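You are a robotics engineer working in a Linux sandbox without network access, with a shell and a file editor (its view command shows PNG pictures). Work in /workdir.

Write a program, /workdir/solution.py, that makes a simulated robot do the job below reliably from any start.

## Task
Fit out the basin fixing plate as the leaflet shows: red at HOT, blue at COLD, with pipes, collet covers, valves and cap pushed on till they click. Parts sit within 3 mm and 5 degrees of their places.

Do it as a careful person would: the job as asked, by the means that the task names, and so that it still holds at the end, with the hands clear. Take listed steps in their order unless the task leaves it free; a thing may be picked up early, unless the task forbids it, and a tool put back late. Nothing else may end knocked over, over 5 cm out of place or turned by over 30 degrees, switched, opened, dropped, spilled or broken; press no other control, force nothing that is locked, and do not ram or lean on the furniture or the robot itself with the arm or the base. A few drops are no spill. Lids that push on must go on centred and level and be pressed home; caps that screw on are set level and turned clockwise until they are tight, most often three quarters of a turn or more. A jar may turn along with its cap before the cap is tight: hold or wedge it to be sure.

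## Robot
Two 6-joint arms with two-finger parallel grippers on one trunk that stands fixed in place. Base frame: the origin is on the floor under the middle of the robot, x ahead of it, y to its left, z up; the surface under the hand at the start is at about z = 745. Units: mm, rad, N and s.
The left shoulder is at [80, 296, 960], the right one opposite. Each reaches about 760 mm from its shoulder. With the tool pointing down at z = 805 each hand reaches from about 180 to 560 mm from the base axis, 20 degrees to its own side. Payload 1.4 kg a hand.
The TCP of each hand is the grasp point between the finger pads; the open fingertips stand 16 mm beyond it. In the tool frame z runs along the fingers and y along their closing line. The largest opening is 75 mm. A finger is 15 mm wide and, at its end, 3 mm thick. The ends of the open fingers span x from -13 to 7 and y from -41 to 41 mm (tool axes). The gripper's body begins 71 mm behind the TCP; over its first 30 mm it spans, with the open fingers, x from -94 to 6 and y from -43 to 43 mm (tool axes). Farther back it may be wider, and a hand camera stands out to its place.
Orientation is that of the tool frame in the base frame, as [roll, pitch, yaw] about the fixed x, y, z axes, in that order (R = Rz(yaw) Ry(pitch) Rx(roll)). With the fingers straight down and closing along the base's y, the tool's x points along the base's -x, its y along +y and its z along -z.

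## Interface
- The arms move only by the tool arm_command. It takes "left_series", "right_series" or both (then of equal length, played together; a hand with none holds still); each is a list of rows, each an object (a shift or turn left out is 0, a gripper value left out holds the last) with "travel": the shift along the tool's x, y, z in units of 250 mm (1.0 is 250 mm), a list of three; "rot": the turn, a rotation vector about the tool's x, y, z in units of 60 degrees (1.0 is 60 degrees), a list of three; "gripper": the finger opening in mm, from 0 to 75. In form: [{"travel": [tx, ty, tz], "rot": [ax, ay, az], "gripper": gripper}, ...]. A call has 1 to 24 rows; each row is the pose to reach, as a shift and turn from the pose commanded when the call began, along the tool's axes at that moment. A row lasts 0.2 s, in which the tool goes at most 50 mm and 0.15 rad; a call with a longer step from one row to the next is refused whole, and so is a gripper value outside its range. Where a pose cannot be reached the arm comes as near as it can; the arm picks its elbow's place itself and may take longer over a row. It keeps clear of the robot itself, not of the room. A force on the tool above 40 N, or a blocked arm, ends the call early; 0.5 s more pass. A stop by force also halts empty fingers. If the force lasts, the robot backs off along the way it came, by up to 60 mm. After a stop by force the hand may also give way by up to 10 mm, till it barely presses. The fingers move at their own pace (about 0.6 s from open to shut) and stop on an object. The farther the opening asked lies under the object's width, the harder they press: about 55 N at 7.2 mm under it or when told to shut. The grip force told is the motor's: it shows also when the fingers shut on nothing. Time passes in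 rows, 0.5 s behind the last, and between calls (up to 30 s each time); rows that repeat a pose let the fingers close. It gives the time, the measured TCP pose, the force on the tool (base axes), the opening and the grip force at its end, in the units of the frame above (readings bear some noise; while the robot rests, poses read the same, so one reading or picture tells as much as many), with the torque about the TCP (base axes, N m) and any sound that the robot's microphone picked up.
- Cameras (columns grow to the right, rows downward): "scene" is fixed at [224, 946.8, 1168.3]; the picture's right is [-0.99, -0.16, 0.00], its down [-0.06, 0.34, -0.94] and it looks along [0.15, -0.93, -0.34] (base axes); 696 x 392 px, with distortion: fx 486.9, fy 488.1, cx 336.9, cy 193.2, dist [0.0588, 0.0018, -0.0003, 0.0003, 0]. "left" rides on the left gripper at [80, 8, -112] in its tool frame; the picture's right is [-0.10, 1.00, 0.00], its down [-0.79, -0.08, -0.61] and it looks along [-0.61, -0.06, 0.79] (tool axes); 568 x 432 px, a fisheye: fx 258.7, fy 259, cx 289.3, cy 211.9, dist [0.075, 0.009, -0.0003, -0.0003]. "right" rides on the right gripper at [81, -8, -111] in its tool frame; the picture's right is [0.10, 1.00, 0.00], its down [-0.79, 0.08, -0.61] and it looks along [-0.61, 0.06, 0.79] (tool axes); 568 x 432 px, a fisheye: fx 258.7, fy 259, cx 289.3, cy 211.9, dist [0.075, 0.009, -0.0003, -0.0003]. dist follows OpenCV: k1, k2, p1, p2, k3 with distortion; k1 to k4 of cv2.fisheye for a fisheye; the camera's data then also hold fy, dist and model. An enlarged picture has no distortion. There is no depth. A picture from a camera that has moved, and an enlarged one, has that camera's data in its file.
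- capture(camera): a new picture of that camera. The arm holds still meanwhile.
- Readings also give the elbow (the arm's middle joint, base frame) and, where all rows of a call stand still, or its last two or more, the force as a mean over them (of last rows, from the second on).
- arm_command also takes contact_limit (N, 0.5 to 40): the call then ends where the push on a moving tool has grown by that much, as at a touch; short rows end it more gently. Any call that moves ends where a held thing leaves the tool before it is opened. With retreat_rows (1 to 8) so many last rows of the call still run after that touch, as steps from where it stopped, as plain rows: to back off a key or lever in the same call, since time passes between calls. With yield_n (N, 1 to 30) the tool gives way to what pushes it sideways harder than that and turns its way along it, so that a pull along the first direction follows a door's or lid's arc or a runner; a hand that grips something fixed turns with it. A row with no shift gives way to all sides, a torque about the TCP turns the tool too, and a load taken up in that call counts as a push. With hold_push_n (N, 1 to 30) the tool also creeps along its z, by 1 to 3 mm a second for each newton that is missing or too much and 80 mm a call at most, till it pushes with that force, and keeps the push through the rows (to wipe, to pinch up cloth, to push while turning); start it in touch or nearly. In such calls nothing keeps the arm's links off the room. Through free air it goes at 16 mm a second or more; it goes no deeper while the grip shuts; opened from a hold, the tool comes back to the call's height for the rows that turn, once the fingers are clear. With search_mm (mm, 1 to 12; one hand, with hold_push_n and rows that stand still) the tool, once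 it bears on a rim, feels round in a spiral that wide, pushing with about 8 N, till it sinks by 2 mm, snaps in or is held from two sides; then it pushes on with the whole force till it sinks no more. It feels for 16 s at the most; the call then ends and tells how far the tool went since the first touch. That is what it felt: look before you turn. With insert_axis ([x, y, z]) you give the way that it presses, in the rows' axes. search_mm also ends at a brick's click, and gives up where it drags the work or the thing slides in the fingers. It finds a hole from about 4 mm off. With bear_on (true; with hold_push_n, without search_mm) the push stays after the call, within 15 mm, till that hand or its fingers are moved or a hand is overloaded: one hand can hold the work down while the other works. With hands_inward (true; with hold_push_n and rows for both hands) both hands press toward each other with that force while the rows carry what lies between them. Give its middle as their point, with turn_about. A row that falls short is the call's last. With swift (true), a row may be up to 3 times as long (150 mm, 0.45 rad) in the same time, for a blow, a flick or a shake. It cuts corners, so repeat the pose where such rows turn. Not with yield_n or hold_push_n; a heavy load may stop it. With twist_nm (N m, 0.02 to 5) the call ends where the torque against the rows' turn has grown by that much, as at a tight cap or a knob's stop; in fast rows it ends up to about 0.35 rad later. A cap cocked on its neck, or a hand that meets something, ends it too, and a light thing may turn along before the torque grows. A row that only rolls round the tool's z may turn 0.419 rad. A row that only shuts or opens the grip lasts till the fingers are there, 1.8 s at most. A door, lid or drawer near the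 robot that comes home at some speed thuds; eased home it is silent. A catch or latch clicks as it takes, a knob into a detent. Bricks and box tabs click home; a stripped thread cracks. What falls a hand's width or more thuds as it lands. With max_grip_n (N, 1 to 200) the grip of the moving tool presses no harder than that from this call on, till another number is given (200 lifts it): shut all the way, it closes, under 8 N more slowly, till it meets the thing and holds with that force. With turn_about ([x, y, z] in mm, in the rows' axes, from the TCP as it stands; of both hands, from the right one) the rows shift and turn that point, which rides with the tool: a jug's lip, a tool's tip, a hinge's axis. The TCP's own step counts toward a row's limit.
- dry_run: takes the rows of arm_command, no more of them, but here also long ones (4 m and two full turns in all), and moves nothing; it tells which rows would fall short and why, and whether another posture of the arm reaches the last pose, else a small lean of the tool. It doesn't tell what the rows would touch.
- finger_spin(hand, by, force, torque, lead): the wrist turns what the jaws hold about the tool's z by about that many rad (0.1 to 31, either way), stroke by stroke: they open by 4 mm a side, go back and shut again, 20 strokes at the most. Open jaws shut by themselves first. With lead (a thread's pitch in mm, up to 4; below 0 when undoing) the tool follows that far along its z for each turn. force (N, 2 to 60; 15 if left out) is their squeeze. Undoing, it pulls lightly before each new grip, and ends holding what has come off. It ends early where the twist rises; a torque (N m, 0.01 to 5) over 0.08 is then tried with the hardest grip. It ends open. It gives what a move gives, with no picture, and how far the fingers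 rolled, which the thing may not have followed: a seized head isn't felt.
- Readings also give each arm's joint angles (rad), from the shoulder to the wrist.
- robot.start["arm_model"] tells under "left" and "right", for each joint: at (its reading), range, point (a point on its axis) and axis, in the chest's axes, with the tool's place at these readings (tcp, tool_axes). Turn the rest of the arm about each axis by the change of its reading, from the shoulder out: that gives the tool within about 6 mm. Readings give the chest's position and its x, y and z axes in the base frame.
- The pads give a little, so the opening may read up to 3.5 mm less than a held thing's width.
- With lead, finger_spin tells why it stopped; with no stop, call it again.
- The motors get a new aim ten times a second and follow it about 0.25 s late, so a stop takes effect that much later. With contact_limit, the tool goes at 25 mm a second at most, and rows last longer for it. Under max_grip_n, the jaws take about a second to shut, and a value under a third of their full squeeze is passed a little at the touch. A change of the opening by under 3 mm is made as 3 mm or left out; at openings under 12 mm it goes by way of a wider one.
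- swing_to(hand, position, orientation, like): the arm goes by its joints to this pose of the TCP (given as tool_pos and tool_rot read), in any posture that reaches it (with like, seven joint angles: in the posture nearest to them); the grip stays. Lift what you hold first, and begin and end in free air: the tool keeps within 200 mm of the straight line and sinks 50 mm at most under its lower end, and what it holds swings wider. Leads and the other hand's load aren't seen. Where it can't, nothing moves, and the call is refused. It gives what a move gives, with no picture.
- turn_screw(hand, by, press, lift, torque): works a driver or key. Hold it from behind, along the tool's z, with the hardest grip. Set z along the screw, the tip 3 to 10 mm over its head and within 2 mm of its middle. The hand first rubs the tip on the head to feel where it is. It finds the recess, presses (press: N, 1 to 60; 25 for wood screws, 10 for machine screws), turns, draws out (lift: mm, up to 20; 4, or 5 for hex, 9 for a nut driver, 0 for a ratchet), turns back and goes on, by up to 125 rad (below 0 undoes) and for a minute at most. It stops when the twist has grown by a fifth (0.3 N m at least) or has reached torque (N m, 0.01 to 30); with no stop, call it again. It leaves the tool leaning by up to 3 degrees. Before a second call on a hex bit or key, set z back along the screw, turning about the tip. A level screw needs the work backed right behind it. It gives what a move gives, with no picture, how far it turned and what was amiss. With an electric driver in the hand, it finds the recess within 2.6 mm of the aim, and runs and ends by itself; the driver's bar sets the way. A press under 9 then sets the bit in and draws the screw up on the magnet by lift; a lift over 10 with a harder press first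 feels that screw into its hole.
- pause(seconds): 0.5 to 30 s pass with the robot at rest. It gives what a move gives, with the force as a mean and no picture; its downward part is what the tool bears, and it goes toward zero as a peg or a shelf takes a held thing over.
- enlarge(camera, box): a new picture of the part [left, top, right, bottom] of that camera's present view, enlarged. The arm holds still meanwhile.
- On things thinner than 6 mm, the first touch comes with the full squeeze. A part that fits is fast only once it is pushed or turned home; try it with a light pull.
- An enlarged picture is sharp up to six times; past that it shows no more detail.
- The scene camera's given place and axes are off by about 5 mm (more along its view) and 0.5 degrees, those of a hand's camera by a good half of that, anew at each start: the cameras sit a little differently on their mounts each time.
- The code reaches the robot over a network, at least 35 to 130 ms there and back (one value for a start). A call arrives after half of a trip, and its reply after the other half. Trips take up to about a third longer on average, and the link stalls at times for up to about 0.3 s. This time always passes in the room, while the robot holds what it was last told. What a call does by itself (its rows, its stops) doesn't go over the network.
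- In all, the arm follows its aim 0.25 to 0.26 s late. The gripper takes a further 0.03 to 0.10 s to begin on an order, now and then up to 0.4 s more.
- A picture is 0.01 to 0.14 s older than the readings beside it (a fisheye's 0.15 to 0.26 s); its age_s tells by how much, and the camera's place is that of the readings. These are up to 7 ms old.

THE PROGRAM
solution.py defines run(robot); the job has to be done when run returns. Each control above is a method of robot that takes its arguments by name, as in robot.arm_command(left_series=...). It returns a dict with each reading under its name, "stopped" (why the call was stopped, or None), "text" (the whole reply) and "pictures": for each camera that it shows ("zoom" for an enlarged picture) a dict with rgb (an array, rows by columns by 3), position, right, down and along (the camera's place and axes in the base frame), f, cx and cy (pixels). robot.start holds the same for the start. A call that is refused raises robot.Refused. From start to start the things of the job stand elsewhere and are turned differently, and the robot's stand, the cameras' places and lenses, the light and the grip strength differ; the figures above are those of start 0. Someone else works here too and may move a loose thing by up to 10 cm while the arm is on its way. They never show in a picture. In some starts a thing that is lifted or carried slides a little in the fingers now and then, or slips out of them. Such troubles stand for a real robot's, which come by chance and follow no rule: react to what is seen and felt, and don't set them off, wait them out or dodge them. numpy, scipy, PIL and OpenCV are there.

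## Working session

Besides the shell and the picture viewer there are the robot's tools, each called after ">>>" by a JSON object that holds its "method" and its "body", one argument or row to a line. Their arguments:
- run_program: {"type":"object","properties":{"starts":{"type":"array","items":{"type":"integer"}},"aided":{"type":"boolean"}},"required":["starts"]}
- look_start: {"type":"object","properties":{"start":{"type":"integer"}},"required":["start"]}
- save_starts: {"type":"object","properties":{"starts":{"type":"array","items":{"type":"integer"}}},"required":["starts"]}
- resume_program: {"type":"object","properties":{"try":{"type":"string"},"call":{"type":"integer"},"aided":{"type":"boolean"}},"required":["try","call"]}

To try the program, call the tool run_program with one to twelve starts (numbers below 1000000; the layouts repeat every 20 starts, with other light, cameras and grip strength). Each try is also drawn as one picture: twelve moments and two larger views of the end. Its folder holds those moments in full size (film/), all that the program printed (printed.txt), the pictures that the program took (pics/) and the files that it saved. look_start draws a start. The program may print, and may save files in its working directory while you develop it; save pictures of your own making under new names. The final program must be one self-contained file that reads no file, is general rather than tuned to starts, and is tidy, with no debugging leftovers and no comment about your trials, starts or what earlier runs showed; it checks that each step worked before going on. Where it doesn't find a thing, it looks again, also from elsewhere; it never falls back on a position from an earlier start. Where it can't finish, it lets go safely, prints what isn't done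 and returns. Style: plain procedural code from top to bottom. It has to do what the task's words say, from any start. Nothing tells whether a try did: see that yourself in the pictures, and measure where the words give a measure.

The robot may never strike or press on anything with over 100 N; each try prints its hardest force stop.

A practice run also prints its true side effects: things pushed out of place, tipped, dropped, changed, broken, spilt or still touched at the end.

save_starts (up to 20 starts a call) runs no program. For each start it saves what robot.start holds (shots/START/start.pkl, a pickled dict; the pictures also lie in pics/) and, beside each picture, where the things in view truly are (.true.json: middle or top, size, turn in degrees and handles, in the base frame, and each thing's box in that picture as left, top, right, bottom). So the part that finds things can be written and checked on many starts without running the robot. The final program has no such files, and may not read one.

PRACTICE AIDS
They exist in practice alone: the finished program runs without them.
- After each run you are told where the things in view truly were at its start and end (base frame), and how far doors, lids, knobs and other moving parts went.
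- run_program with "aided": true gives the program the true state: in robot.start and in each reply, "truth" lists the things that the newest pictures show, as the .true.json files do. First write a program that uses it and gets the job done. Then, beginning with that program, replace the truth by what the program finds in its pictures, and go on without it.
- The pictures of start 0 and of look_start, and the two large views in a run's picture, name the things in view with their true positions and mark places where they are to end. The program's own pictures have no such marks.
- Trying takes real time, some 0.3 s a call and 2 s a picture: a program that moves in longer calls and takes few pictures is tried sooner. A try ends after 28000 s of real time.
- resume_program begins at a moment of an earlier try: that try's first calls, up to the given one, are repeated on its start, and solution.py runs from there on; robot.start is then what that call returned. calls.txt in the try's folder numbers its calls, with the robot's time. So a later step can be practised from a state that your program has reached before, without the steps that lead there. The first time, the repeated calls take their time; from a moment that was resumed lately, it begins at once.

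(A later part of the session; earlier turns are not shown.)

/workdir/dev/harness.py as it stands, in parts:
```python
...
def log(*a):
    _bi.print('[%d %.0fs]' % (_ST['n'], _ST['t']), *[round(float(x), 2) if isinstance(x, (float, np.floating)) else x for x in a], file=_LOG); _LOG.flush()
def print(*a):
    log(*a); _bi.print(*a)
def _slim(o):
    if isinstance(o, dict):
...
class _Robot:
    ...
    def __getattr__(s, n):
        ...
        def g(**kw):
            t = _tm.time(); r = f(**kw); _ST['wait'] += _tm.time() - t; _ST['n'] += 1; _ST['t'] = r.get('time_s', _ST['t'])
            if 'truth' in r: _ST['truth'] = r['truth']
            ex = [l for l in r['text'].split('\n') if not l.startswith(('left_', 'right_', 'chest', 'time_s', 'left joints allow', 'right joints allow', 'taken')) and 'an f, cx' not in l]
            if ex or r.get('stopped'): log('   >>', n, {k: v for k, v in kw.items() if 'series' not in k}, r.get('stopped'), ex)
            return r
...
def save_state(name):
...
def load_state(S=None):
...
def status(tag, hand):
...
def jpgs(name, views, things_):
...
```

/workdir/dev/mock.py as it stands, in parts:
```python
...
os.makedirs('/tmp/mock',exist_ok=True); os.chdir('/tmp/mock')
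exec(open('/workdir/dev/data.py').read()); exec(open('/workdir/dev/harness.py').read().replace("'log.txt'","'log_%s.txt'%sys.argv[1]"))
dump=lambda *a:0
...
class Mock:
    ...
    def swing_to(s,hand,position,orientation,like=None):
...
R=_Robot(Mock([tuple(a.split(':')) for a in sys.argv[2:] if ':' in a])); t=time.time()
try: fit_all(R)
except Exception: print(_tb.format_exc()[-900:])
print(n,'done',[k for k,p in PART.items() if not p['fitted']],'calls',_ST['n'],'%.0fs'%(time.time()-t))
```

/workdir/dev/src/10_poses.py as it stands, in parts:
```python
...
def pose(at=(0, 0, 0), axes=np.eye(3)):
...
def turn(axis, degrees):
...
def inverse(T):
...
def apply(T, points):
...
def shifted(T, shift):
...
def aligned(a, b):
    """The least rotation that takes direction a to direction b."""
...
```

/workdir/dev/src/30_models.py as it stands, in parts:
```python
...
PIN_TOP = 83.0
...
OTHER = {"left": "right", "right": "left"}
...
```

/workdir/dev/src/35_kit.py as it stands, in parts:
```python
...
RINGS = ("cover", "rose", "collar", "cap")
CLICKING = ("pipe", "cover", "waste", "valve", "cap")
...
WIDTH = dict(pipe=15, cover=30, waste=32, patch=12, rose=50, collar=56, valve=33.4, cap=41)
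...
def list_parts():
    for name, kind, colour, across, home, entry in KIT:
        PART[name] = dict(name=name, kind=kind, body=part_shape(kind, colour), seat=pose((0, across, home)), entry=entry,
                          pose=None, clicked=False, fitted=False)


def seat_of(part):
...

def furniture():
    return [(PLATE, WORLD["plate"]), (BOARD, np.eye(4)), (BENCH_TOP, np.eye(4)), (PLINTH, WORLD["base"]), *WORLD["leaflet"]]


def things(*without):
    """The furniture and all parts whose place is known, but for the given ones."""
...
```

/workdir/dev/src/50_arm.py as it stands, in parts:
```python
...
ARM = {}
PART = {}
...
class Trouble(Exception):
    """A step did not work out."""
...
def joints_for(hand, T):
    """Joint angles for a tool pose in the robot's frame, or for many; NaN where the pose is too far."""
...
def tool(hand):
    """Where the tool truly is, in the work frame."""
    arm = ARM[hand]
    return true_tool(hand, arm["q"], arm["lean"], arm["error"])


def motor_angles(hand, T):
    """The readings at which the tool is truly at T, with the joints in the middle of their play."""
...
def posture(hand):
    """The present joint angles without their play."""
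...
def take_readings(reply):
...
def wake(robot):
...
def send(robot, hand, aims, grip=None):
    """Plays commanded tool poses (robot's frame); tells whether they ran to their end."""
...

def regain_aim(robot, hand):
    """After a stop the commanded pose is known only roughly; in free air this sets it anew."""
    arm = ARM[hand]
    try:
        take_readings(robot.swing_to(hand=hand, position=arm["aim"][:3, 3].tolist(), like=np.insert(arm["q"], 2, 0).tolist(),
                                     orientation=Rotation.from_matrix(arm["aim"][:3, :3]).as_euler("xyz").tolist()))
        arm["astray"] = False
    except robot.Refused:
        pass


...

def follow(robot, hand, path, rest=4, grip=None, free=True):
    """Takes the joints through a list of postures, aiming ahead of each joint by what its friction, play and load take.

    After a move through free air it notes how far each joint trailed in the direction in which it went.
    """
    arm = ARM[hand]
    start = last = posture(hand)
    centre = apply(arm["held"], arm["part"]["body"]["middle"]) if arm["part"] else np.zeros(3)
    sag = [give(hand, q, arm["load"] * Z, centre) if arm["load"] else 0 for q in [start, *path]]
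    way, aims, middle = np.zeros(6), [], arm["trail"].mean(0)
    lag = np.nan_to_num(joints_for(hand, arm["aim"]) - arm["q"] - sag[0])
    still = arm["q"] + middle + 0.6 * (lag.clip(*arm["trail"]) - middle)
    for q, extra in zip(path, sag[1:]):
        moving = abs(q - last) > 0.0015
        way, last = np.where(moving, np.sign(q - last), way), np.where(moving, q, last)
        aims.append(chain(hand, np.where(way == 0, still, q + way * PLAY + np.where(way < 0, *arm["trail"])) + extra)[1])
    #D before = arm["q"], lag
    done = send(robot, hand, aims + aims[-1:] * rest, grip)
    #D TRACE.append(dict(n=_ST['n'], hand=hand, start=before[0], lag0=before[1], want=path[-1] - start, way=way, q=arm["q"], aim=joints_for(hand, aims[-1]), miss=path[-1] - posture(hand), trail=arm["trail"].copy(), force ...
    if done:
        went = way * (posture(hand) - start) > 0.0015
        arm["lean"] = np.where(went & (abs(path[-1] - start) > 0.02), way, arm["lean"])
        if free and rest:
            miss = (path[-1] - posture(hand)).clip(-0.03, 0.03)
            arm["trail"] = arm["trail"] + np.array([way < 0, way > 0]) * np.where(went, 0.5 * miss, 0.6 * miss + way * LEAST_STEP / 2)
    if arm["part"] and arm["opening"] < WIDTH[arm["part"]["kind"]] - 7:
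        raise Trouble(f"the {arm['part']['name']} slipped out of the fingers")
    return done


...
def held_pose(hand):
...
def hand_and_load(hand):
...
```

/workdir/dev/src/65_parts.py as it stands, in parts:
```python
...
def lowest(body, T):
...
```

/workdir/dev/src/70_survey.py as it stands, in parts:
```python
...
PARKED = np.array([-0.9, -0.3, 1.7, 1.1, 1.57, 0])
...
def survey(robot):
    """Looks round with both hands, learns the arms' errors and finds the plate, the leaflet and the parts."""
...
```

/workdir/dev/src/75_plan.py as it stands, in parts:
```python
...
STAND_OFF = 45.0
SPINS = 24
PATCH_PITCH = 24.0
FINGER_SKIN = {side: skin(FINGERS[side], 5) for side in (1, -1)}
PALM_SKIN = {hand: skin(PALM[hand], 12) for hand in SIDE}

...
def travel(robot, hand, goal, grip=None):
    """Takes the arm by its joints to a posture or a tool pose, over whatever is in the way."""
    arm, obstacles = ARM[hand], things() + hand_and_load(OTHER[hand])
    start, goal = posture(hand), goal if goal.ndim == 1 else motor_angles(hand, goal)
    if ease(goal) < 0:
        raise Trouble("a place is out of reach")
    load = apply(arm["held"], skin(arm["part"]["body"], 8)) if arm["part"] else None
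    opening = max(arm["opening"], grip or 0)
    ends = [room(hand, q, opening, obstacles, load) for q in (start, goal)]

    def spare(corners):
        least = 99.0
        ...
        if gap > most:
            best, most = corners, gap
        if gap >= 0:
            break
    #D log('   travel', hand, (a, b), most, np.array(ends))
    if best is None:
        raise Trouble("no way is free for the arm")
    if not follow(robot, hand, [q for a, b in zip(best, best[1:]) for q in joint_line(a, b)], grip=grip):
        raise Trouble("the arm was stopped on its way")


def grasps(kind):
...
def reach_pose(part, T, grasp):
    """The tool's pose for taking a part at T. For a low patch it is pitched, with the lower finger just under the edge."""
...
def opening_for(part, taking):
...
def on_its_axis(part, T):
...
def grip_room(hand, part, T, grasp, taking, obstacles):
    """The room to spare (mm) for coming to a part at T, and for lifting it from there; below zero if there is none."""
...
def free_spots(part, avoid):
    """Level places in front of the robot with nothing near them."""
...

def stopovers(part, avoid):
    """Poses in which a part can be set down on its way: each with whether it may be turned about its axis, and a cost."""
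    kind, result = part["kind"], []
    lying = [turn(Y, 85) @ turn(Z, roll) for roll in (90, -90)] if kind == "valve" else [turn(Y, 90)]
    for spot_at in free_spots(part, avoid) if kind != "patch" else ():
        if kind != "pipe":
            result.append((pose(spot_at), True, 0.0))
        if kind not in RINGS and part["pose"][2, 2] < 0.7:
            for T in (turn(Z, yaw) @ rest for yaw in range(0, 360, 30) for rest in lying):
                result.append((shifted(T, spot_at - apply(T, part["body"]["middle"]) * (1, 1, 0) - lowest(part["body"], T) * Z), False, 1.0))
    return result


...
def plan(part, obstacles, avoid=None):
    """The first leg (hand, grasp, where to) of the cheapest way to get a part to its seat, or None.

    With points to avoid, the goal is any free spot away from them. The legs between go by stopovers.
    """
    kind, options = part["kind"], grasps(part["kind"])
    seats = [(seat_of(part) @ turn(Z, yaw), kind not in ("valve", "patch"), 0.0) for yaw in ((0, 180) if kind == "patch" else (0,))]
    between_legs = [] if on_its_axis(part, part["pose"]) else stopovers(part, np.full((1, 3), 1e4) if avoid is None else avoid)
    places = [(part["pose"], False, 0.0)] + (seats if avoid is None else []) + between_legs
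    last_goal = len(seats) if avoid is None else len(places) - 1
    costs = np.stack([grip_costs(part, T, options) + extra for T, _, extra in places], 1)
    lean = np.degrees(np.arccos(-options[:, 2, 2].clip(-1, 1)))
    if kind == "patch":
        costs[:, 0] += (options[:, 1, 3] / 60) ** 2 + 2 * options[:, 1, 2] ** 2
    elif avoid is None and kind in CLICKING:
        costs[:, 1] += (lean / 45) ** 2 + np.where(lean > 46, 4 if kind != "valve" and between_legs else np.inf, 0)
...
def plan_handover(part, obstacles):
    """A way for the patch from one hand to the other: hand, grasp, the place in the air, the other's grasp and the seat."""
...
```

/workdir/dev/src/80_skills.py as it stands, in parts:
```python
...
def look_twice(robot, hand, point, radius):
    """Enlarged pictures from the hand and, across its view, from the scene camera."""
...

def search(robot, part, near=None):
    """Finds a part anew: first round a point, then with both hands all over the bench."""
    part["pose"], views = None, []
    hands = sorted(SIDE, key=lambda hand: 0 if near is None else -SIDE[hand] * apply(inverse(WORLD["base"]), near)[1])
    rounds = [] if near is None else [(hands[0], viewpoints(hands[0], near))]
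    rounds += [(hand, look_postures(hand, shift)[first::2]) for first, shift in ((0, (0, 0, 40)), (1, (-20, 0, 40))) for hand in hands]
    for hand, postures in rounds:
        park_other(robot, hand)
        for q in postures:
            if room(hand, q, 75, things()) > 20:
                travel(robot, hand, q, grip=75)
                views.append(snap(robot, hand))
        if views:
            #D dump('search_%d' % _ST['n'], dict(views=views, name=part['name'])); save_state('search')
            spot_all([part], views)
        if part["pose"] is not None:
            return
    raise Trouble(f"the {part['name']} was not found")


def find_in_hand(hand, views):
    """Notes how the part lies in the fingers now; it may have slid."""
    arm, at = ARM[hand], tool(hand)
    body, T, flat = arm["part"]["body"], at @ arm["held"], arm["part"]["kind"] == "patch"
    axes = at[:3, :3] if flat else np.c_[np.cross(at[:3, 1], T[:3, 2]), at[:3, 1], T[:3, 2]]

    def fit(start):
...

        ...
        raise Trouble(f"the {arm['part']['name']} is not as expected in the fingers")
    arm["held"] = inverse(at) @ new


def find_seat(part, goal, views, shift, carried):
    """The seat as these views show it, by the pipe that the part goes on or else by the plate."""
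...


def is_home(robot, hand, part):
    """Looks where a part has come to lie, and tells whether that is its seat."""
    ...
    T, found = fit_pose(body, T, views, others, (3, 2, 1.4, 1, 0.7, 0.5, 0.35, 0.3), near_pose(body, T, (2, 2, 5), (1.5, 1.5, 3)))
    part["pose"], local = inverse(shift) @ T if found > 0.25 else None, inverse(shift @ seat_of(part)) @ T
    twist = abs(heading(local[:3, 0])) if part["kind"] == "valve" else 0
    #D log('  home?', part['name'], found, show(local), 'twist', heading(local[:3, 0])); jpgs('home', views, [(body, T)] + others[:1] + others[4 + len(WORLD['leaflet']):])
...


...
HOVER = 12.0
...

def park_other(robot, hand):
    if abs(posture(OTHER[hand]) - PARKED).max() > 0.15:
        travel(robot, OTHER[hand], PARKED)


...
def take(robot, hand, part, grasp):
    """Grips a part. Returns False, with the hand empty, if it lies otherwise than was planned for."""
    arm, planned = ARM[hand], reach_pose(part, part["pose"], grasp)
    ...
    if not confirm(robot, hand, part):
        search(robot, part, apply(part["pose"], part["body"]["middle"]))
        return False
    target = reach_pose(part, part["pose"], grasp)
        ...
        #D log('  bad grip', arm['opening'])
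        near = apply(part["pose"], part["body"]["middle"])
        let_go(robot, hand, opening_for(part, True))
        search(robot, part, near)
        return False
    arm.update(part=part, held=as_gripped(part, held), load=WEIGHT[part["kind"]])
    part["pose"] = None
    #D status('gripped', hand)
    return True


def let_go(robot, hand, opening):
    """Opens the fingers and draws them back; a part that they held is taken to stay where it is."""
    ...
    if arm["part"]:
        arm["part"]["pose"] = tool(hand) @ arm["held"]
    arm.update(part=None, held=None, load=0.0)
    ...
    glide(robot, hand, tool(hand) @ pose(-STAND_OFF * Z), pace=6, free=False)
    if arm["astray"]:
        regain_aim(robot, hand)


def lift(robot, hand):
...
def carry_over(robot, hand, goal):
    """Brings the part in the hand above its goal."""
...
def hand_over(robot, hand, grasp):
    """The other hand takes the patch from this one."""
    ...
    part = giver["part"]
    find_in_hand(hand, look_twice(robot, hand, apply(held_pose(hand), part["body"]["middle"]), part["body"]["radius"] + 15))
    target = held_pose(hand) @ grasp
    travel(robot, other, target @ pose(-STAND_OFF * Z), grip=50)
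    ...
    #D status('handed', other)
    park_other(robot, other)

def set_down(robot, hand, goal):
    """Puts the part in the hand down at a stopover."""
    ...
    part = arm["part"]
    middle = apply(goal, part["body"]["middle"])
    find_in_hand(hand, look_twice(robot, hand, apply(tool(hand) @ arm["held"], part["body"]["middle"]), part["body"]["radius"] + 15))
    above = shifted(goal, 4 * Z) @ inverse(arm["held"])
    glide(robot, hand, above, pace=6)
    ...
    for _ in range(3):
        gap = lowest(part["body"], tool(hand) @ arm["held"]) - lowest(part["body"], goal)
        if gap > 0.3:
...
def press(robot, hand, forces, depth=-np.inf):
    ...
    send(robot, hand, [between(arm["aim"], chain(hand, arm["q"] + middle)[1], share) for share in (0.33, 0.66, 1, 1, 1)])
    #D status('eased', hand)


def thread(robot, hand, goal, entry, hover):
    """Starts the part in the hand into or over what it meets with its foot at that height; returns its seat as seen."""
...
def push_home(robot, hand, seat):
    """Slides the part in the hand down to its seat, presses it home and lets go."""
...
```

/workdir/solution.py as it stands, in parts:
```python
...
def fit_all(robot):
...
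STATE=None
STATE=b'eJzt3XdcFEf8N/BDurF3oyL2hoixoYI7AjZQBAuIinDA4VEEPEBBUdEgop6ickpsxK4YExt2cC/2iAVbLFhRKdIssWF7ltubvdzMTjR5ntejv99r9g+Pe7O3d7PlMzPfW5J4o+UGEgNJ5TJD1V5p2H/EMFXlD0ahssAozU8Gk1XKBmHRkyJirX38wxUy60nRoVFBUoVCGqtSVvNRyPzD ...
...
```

View /workdir/runs/020_start0/film.png

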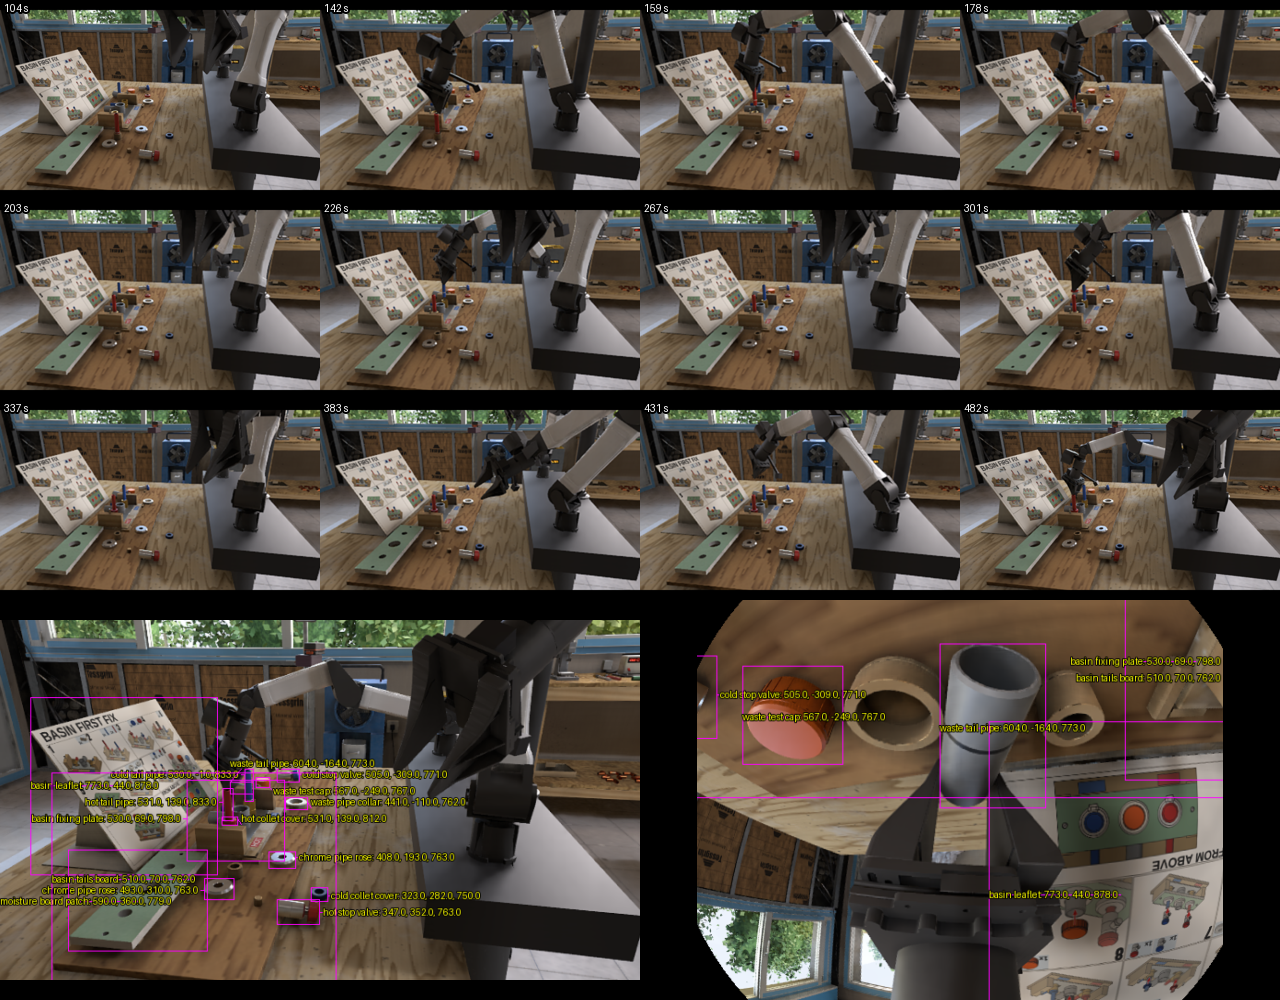

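```bash
cd /workdir; python3 - <<'E'
import re
def sub(f,a,b,n=1):
    s=open(f).read(); assert s.count(a)>=1,(f,a); open(f,'w').write(s.replace(a,b) if n==0 else s.replace(a,b,n))
A='dev/src/50_arm.py'; P='dev/src/75_plan.py'; S='dev/src/80_skills.py'; K='dev/src/35_kit.py'
sub(K,"pose=None, clicked=False, fitted=False)","pose=None, last=None, clicked=False, fitted=False)")
sub(K,'''def furniture():''','''def lose_sight_of(part):
    """Forgets a part's pose, but for where to look for it first."""
    if part["pose"] is not None:
        part.update(last=part["pose"], pose=None)


def furniture():''')
sub(A,'''            miss = (path[-1] - posture(hand)).clip(-0.03, 0.03)
''','''            arm["astray"] = arm["astray"] or abs(path[-1] - posture(hand)).max() > 0.08
            miss = (path[-1] - posture(hand)).clip(-0.03, 0.03)
''')
sub(A,'''    if arm["part"] and arm["opening"] < WIDTH[arm["part"]["kind"]] - 7:
        raise Trouble(f"the {arm['part']['name']} slipped out of the fingers")
    return done
''','''    check_grip(hand)
    return done
''')
sub(A,'''def follow(robot''','''def check_grip(hand):
    arm = ARM[hand]
    part = arm["part"]
    if part and arm["opening"] < WIDTH[part["kind"]] - 7:
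        part["last"] = held_pose(hand)
        arm.update(part=None, held=None, load=0.0)
        raise Trouble(f"the {part['name']} slipped out of the fingers")


def follow(robot''')
sub(A,'''    arm = ARM[hand]
    try:
        take_readings(robot.swing_to(''','''    arm = ARM[hand]
    if not arm["astray"]:
        return
    try:
        take_readings(robot.swing_to(''')
sub(A,'''        arm["astray"] = False
''','''        arm["astray"] = False
        #D log('   regained', hand, (joints_for(hand, arm['aim']) - arm['q']) * 1000)
''')
sub(P,'''    arm, obstacles = ARM[hand], things() + hand_and_load(OTHER[hand])
''','''    regain_aim(robot, hand)
    arm, obstacles = ARM[hand], things() + hand_and_load(OTHER[hand])
''')
sub(P,'''        raise Trouble("the arm was stopped on its way")
''','''        raise Trouble("the arm was stopped on its way")
    regain_aim(robot, hand)
''')
sub(P,'''def stopovers(part, avoid):''','''def stopovers(part, avoid=NOWHERE):''')
sub(P,'''PATCH_PITCH = 24.0
''','''PATCH_PITCH = 24.0
NOWHERE = np.full((1, 3), 1e4)
''')
sub(P,"stopovers(part, np.full((1, 3), 1e4) if avoid is None else avoid)","stopovers(part, NOWHERE if avoid is None else avoid)")
sub(P,"def stopovers(part, avoid=NOWHERE):","def stopovers(part, avoid):")
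s=open(P).read()
s+='''

def plan_leg(part, obstacles):
    return plan(part, obstacles) or (plan_handover(part, obstacles) if part["kind"] == "patch" else None)
'''
open(P,'w').write(s)
sub(S,'''def search(robot, part, near=None):
    """Finds a part anew: first round a point, then with both hands all over the bench."""
    part["pose"], views = None, []
''','''def search(robot, part):
    """Finds a part anew: first round where it last was, then with both hands all over the bench."""
    lose_sight_of(part)
    views, near = [], None if part["last"] is None else apply(part["last"], part["body"]["middle"]) * (1, 1, 0.3)
''')
sub(S,'''    """Grips a part. Returns False, with the hand empty, if it lies otherwise than was planned for."""''','''    """Grips a part. Returns False, with the hand empty, if the part lies otherwise than was planned for."""''')
sub(S,'''        search(robot, part, apply(part["pose"], part["body"]["middle"]))
        return False''','''        lose_sight_of(part)
        return False''')
sub(S,'''        near = apply(part["pose"], part["body"]["middle"])
        let_go(robot, hand, opening_for(part, True))
        search(robot, part, near)
        return False
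''','''        let_go(robot, hand, opening_for(part, True))
        raise Trouble(f"the fingers missed the {part['name']}")
''')
sub(S,'''    part["pose"] = None
    #D status('gripped', hand)''','''    lose_sight_of(part)
    #D status('gripped', hand)''')
sub(S,'''    if arm["astray"]:
        regain_aim(robot, hand)
''','''    regain_aim(robot, hand)
''')
sub(S,'''    part["pose"], local = inverse(shift) @ T if found > 0.25 else None, inverse(shift @ seat_of(part)) @ T
''','''    part["pose"], local = inverse(shift) @ T, inverse(shift @ seat_of(part)) @ T
    if found <= 0.25:
        lose_sight_of(part)
''')
sub(S,'''    middle = apply(goal, part["body"]["middle"])
    find_in_hand(hand, look_twice(robot, hand, apply(tool(hand) @ arm["held"], part["body"]["middle"]), part["body"]["radius"] + 15))
''','''    middle = apply(goal, part["body"]["middle"])
''')
sub(S,'''    find_in_hand(hand, look_twice(robot, hand, apply(held_pose(hand), part["body"]["middle"]), part["body"]["radius"] + 15))
''','''    look_in_hand(robot, hand)
''')
sub(S,'''def find_seat(''','''def look_in_hand(robot, hand):
    body = ARM[hand]["part"]["body"]
    find_in_hand(hand, look_twice(robot, hand, apply(held_pose(hand), body["middle"]), body["radius"] + 15))


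def find_seat(''')
sub(S,"lowest(part[\"body\"], tool(hand) @ arm[\"held\"])","lowest(part[\"body\"], held_pose(hand))")
sub(S,'''arm["part"]["pose"] = tool(hand) @ arm["held"]''','''arm["part"]["pose"] = held_pose(hand)''')
sub(S,'''    #D status('eased', hand)
''','''    #D status('eased', hand)
    check_grip(hand)
''')
sub(S,'''    arm["held"] = inverse(at) @ new
''','''    arm["held"] = inverse(at) @ new
    #D jpgs('inhand', views, [(body, new)])
''')
E
cat > dev/src/90_job.py <<'E'


# ---------------------------------------------------------------- the job

def make_room(robot, part):
    """Moves aside a loose part that keeps the hand from this one."""
    loose = [other for other in PART.values() if other is not part and not other["fitted"] and other["pose"] is not None]
    leg = plan_leg(part, things(part, *loose))
    if leg is None:
        raise Trouble(f"no grip was found for the {part['name']}")
    hand, grasp = leg[:2]
    at = reach_pose(part, part["pose"], grasp)
    way = np.vstack([apply(at @ pose(-back * Z), PALM_SKIN[hand]) for back in (-70, 0, STAND_OFF)])
    for other in sorted(loose, key=lambda other: grip_room(hand, part, part["pose"], grasp, True, [(other["body"], other["pose"])])):
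        leg = plan(other, things(other), avoid=way[way[:, 2] < 90])
        if leg is not None:
            if take(robot, leg[0], other, leg[1]):
                lift(robot, leg[0])
                carry_over(robot, leg[0], leg[2])
                look_in_hand(robot, leg[0])
                set_down(robot, leg[0], leg[2])
            return
    raise Trouble(f"the {part['name']} cannot be got at")


def advance(robot, part):
    """Takes a part one leg of its way to its seat."""
    if part["pose"] is None:
        search(robot, part)
    leg = plan_leg(part, things(part))
    if leg is None:
        return make_room(robot, part)
    hand, grasp, goal, *onward = leg
    started = on_its_axis(part, part["pose"])
    if not take(robot, hand, part, grasp):
        return
    if started:
        now = held_pose(hand)
        seat = goal if part["kind"] in ("valve", "patch") else pose(goal[:3, 3], aligned(now[:3, 2], Z) @ now[:3, :3])
    else:
        lift(robot, hand)
        if onward:
            travel(robot, hand, goal @ inverse(ARM[hand]["held"]))
            hand_over(robot, hand, onward[0])
            hand, goal = OTHER[hand], onward[1]
        carry_over(robot, hand, goal)
        if not on_its_axis(part, goal):
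            look_in_hand(robot, hand)
            return set_down(robot, hand, goal)
        #D save_state('over ' + part['name'])
        seat = thread(robot, hand, goal, part["entry"], HOVER)
        if part["kind"] == "patch":
            seat = thread(robot, hand, goal, PIN_TOP, 5)
    push_home(robot, hand, seat)
    part["fitted"] = is_home(robot, hand, part) and (part["clicked"] or part["kind"] not in CLICKING)


def put_aside(robot, hand):
    """Sets the part in the hand down on a free spot, or else where it came from; on its seat's axis it just lets go."""
    part, grasp = ARM[hand]["part"], inverse(ARM[hand]["held"])
    if on_its_axis(part, held_pose(hand)):
        return let_go(robot, hand, opening_for(part, False))
    places = [T @ turn(Z, yaw) for T, round_, _ in stopovers(part, NOWHERE) for yaw in range(0, 360 if round_ else 1, 30)]
    places += [pose(spot_at) @ turn(Z, yaw) for spot_at in free_spots(part, NOWHERE) for yaw in range(0, 360, 30) if part["kind"] == "pipe"]
    goal = next((T for T in places if grip_room(hand, part, T, grasp, False, things()) > 1), part["last"])
    carry_over(robot, hand, goal)
    set_down(robot, hand, goal)


def recover(robot):
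    """After a trouble, empties the hands and parks them."""
    for hand, arm in sorted(ARM.items(), key=lambda item: item[1]["part"] is not None):
        for _ in range(3):
            try:
                if arm["part"]:
                    put_aside(robot, hand)
                park(robot, hand)
                break
            except Trouble as trouble:
                print(f"While clearing the {hand} hand: {trouble}.")
                send(robot, hand, [shifted(arm["aim"], 25 * Z)] * 3)


def fit(robot, part):
    for _ in range(12):
        if part["fitted"]:
            return
        try:
            #D save_state(part['name'])
            advance(robot, part)
        except Trouble as trouble:
            print(f"Trying again: {trouble}.")
            recover(robot)
            lose_sight_of(part)
    if not part["fitted"]:
        raise Trouble(f"the {part['name']} could not be fitted")


def run(robot):
    wake(robot)
    list_parts()
    try:
        survey(robot)
        for part in PART.values():
            fit(robot, part)
            #D log('====', part['name'], part['fitted'])
    except Trouble as trouble:
        print(f"Stopped: {trouble}.")
    recover(robot)
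    missing = [part["name"] for part in PART.values() if not part["fitted"]]
    print("Not fitted: " + ", ".join(missing) + "." if missing else "All parts are fitted.")
E
python3 - <<'E'
def sub(f,a,b,n=1):
    s=open(f).read(); assert s.count(a)>=1,(f,a); open(f,'w').write(s.replace(a,b) if n==0 else s.replace(a,b,n))
S='/workdir/dev/src/80_skills.py'; P='/workdir/dev/src/75_plan.py'
sub(S,'''def park_other(robot, hand):
    if abs(posture(OTHER[hand]) - PARKED).max() > 0.15:
        travel(robot, OTHER[hand], PARKED)
''','''def park(robot, hand):
    if abs(posture(hand) - PARKED).max() > 0.15:
        travel(robot, hand, PARKED)
''')
sub(S,"park_other(robot, other)","park(robot, hand)")
sub(S,"park_other(robot, hand)","park(robot, OTHER[hand])",0)
sub(P,'''if kind not in RINGS and part["pose"][2, 2] < 0.7:''','''if kind not in RINGS and (part["pose"] is None or part["pose"][2, 2] < 0.7):''')
sub('/workdir/dev/mock.py','''try: fit_all(R)
''','''try:
    for p in PART.values(): fit(R,p); log('====',p['name'])
    recover(R)
''')
sub('/workdir/dev/harness.py',"and 'an f, cx' not in l]","and 'an f, cx' not in l and 'stops so far' not in l]")
sub('/workdir/dev/harness.py',"""def print(*a):
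    log(*a); _bi.print(*a)""","""def print(*a):
    log('PRINT', *a)
    if not str(a[0]).startswith(('Trying', 'While')): _bi.print(*a)""")
E
cat > dev/t_all.py <<'E'
def dev_run(robot):
    if STATE: load_state()
    else: wake(robot); list_parts(); survey(robot)
    try:
        for part in list(PART.values())[:globals().get('UPTO', 99)]:
            if part['name'] in globals().get('SKIP', ()): continue
            for _ in range(globals().get('LEGS', 7)):
                if part['fitted']: break
                try: save_state(part['name']); advance(robot, part)
                except Trouble as trouble:
                    print(f"Trying again: {trouble}."); recover(robot); lose_sight_of(part)
            log('====', part['name'], part['fitted'])
            if not part['fitted']: print('gave up at', part['name']); break
        recover(robot)
    finally: save_state('end')
E
(timeout 550 python3 dev/mock.py 21 "drop:red pipe" "move:hot rose" "drop:red valve" > /tmp/mock21.txt 2>&1 &) ; timeout 550 python3 dev/mock.py 23 > /tmp/mock0.txt 2>&1; sleep 20; cat /tmp/mock0.txt /tmp/mock21.txt; grep "plan\|====\|MOCK\|PRINT" /tmp/mock/log_21.txt /tmp/mock/log_23.txt -h | cut -c1-200
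```

```text
23 done [] calls 318 68s
[0 0s] plan red pipe 3.87 [('left', 23, 'seat')] spots 2
[8 17s] PRINT Trying again: the red pipe slipped out of the fingers.
[17 39s] plan red pipe 5.28 [('left', -38, 'seat')] spots 206
[41 87s] MOCK: hand collides [-34.5 121.3 -13.4]
[41 87s] MOCK: hand collides [-34.1 123.5  -8.3]
[41 87s] MOCK: hand collides [-33.6 125.8  -3.1]
[41 87s] MOCK: hand collides [-33.1 128.2   1.9]
[41 87s] MOCK: hand collides [-32.7 130.5   7. ]
[41 87s] MOCK: hand collides [-32.2 132.8  12.1]
[41 87s] MOCK: hand collides [-31.8 135.1  17.2]
[41 87s] MOCK: hand collides [-31.3 137.4  22.4]
[41 87s] MOCK: hand collides [-31.3 137.4  22.4]
[41 87s] MOCK: hand collides [-31.3 137.4  22.4]
[41 87s] MOCK: hand collides [-31.3 137.4  22.4]
[41 87s] MOCK: hand collides [-31.3 137.4  22.4]
[44 90s] MOCK: hand collides [-25.6 134.6  37.2]
[95 213s] PRINT Trying again: the red pipe was not found.
[146 337s] PRINT Trying again: the red pipe was not found.
[0 0s] plan red pipe 4.15 [('left', 23, 'seat')] spots 2
[21 37s] ==== red pipe
[21 37s] plan blue pipe 4.24 [('right', 30, 'seat')] spots 2
[44 79s] ==== blue pipe
[44 79s] plan red collet cover 5.27 [('right', 38, 'seat')] spots 30
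[65 121s] ==== red collet cover
[65 121s] plan blue collet cover 4.54 [('right', 23, 'seat')] spots 28
[84 157s] ==== blue collet cover
[84 157s] plan waste pipe 12.14 [('right', 128, ([-260, -143, 4], 90)), ('left', -45, 'seat')] spots 249
[99 188s] plan waste pipe 6.13 [('left', -45, 'seat')] spots 249
[124 238s] ==== waste pipe
[124 238s] plan patch 4.58 [('left', 90, 'seat')] spots 3
[162 307s] ==== patch
[162 307s] plan hot rose 5.01 [('left', 30, 'seat')] spots 33
[180 345s] ==== hot rose
[180 345s] plan cold rose 5.1 [('right', 23, 'seat')] spots 31
[200 388s] ==== cold rose
[200 388s] plan collar 5.09 [('right', 30, 'seat')] spots 30
[217 420s] ==== collar
[217 420s] plan red valve 8.22 [('left', 60, ([-25, 291, 0], 0)), ('left', 30, 'seat')] spots 552
[234 459s] plan red valve 4.44 [('left', 30, 'seat')] spots 24
[255 502s] ==== red valve
[255 502s] plan blue valve 11.29 [('right', 90, ([-100, -356, 13], 85)), ('right', -45, 'seat')] spots 602
[272 539s] plan blue valve 5.81 [('right', -45, 'seat')] spots 602
[296 589s] ==== blue valve
[296 589s] plan cap 4.97 [('right', 30, 'seat')] spots 33
[316 626s] ==== cap
[318 634s] PRINT 23 done [] calls 318 68s
```

```bash
cd /workdir; pkill -f dev/mock.py; python3 dev/build.py dev/t_all.py LEGS=5
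```

```text
2011 lines
```

>>> {"method": "run_program", "body": {
  "starts": [0,21,23,24]
}}

```text
start 0: the program ran to its end; ended at 1169 s after 564 calls; force stops 2, the hardest at 40 N; side effects: tails patch broken; picture: runs/021_start0/film.png
truly, at the start (base frame, mm): chrome pipe rose middle [493.0, 310.0, 763.0], turned -81.0 degrees; chrome pipe rose middle [408.0, 193.0, 763.0], turned -177.0 degrees; moisture board patch middle [590.0, 360.0, 779.0], turned -90.0 degrees; waste pipe collar middle [441.0, -110.0, 762.0], turned 96.0 degrees; hot tail pipe middle [480.0, 260.0, 807.0], turned -90.0 degrees; hot collet cover middle [461.0, -200.0, 762.0], turned -144.0 degrees; hot stop valve middle [347.0, 352.0, 763.0], turned -94.0 degrees; cold tail pipe middle [595.0, -120.0, 807.0], turned -90.0 degrees; cold collet cover middle [298.0, 201.0, 750.0], turned -66.0 degrees; cold stop valve middle [504.0, -308.0, 771.0], turned -58.0 degrees; waste tail pipe middle [608.0, -161.0, 773.0], turned -116.0 degrees; waste test cap middle [567.0, -249.0, 767.0], turned 144.0 degrees; basin fixing plate middle [530.0, 70.0, 798.0], turned -90.0 degrees; basin tails board middle [510.0, 70.0, 762.0], turned -90.0 degrees
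truly, at the end (base frame, mm): chrome pipe rose middle [509.0, 315.0, 763.0], turned -81.0 degrees; chrome pipe rose middle [424.0, 198.0, 763.0], turned -177.0 degrees; moisture board patch middle [7149.0, -3651.0, -59994.0], turned -179.0 degrees; waste pipe collar middle [459.0, -105.0, 762.0], turned 96.0 degrees; hot tail pipe middle [548.0, 146.0, 833.0], turned -91.0 degrees; hot collet cover middle [548.0, 146.0, 812.0], turned -70.0 degrees; hot stop valve middle [351.0, 357.0, 759.0], turned -61.0 degrees; cold tail pipe middle [548.0, 6.0, 833.0], turned -90.0 degrees; cold collet cover middle [548.0, 6.0, 812.0], turned -76.0 degrees; cold stop valve middle [524.0, -303.0, 771.0], turned -56.0 degrees; waste tail pipe middle [548.0, 76.0, 828.0], turned 136.0 degrees; waste test cap middle [586.0, -243.0, 767.0], turned 144.0 degrees
gave up at patch

start 21: the program ran to its end; ended at 1102 s after 554 calls; force stops 0; side effects: tails patch broken; picture: runs/021_start21/film.png
truly, at the start (base frame, mm): chrome pipe rose middle [512.0, 410.0, 763.0], turned -112.0 degrees; chrome pipe rose middle [305.0, -56.0, 751.0], turned 20.0 degrees; moisture board patch middle [590.0, 360.0, 779.0], turned -90.0 degrees; waste pipe collar middle [504.0, -352.0, 762.0], turned -77.0 degrees; hot tail pipe middle [480.0, 260.0, 807.0], turned -90.0 degrees; hot collet cover middle [286.0, -170.0, 750.0], turned -173.0 degrees; hot stop valve middle [328.0, 361.0, 759.0], turned 82.0 degrees; cold tail pipe middle [595.0, -120.0, 807.0], turned -90.0 degrees; cold collet cover middle [294.0, 114.0, 750.0], turned 73.0 degrees; cold stop valve middle [472.0, -291.0, 771.0], turned -119.0 degrees; waste tail pipe middle [580.0, -195.0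, 802.0], turned -90.0 degrees; waste test cap middle [591.0, -318.0, 767.0], turned -85.0 degrees; basin fixing plate middle [530.0, 70.0, 798.0], turned -90.0 degrees; basin tails board middle [510.0, 70.0, 762.0], turned -90.0 degrees
truly, at the end (base frame, mm): chrome pipe rose middle [568.0, 191.0, 763.0], turned -107.0 degrees; chrome pipe rose middle [305.0, -56.0, 751.0], turned 20.0 degrees; moisture board patch middle [7150.0, -3650.0, -59994.0], turned -179.0 degrees; waste pipe collar middle [628.0, -569.0, 762.0], turned -72.0 degrees; hot tail pipe middle [610.0, -77.0, 833.0], turned -93.0 degrees; hot collet cover middle [610.0, -77.0, 812.0], turned -106.0 degrees; hot stop valve middle [328.0, 361.0, 759.0], turned 82.0 degrees; cold tail pipe middle [623.0, -217.0, 833.0], turned -76.0 degrees; cold collet cover middle [623.0, -217.0, 812.0], turned 58.0 degrees; cold stop valve middle [591.0, -511.0, 771.0], turned -113.0 degrees; waste tail pipe middle [617.0, -147.0, 828.0], turned -71.0 degrees; waste test cap middle [711.0, -527.0, 767.0], turned -80.0 degrees
gave up at patch

start 23: the program ran to its end; ended at 432 s after 201 calls; force stops 0; side effects: none; picture: runs/021_start23/film.png
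truly, at the start (base frame, mm): chrome pipe rose middle [454.0, 275.0, 763.0], turned 65.0 degrees; chrome pipe rose middle [396.0, -166.0, 763.0], turned 75.0 degrees; moisture board patch middle [590.0, 260.0, 779.0], turned -90.0 degrees; waste pipe collar middle [542.0, -227.0, 762.0], turned -5.0 degrees; hot tail pipe middle [480.0, 160.0, 807.0], turned -90.0 degrees; hot collet cover middle [382.0, -344.0, 762.0], turned 36.0 degrees; hot stop valve middle [316.0, 244.0, 759.0], turned 94.0 degrees; cold tail pipe middle [595.0, -220.0, 807.0], turned -90.0 degrees; cold collet cover middle [338.0, 56.0, 750.0], turned 178.0 degrees; cold stop valve middle [490.0, -400.0, 771.0], turned 98.0 degrees; waste tail pipe middle [605.0, -330.0, 773.0], turned 46.0 degrees; waste test cap middle [614.0, -394.0, 767.0], turned -155.0 degrees; basin fixing plate middle [530.0, -30.0, 798.0], turned -90.0 degrees; basin tails board middle [510.0, -30.0, 762.0], turned -90.0 degrees
truly, at the end (base frame, mm): chrome pipe rose middle [454.0, 275.0, 763.0], turned 65.0 degrees; chrome pipe rose middle [396.0, -166.0, 763.0], turned 75.0 degrees; moisture board patch middle [590.0, 260.0, 779.0], turned -90.0 degrees; waste pipe collar middle [542.0, -227.0, 762.0], turned -5.0 degrees; hot tail pipe middle [530.0, 39.0, 833.0], turned -87.0 degrees; hot collet cover middle [530.0, 39.0, 812.0], turned 63.0 degrees; hot stop valve middle [316.0, 244.0, 759.0], turned 94.0 degrees; cold tail pipe middle [530.0, -101.0, 833.0], turned -84.0 degrees; cold collet cover middle [338.0, 56.0, 750.0], turned 178.0 degrees; cold stop valve middle [490.0, -400.0, 771.0], turned 99.0 degrees; waste tail pipe middle [606.0, -333.0, 773.0], turned -65.0 degrees; waste test cap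 middle [614.0, -394.0, 767.0], turned -155.0 degrees
gave up at red collet cover

start 24: the program ran to its end; ended at 579 s after 250 calls; force stops 0; side effects: none; picture: runs/021_start24/film.png
truly, at the start (base frame, mm): chrome pipe rose middle [504.0, 352.0, 763.0], turned -163.0 degrees; chrome pipe rose middle [327.0, 28.0, 751.0], turned 166.0 degrees; moisture board patch middle [640.0, 310.0, 779.0], turned -90.0 degrees; waste pipe collar middle [449.0, -181.0, 762.0], turned 122.0 degrees; hot tail pipe middle [530.0, 210.0, 807.0], turned -90.0 degrees; hot collet cover middle [474.0, -298.0, 762.0], turned 141.0 degrees; hot stop valve middle [420.0, 263.0, 769.0], turned -134.0 degrees; cold tail pipe middle [645.0, -170.0, 807.0], turned -90.0 degrees; cold collet cover middle [336.0, 113.0, 750.0], turned 170.0 degrees; cold stop valve middle [534.0, -315.0, 788.0], turned -90.0 degrees; waste tail pipe middle [670.0, -281.0, 773.0], turned -80.0 degrees; waste test cap middle [615.0, -351.0, 767.0], turned -50.0 degrees; basin tails board middle [560.0, 20.0, 762.0], turned -90.0 degrees; basin fixing plate middle [580.0, 20.0, 798.0], turned -90.0 degrees
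truly, at the end (base frame, mm): chrome pipe rose middle [504.0, 352.0, 763.0], turned -163.0 degrees; chrome pipe rose middle [327.0, 28.0, 751.0], turned 166.0 degrees; moisture board patch middle [640.0, 310.0, 779.0], turned -90.0 degrees; waste pipe collar middle [449.0, -181.0, 762.0], turned 122.0 degrees; hot tail pipe middle [579.0, 90.0, 833.0], turned -95.0 degrees; hot collet cover middle [579.0, 90.0, 812.0], turned -104.0 degrees; hot stop valve middle [419.0, 263.0, 768.0], turned -123.0 degrees; cold tail pipe middle [580.0, -50.0, 833.0], turned -77.0 degrees; cold collet cover middle [580.0, -50.0, 812.0], turned 145.0 degrees; cold stop valve middle [534.0, -315.0, 788.0], turned -90.0 degrees; waste tail pipe middle [672.0, -285.0, 773.0], turned -67.0 degrees; waste test cap middle [615.0, -351.0, 767.0], turned -50.0 degrees
gave up at waste pipe
```

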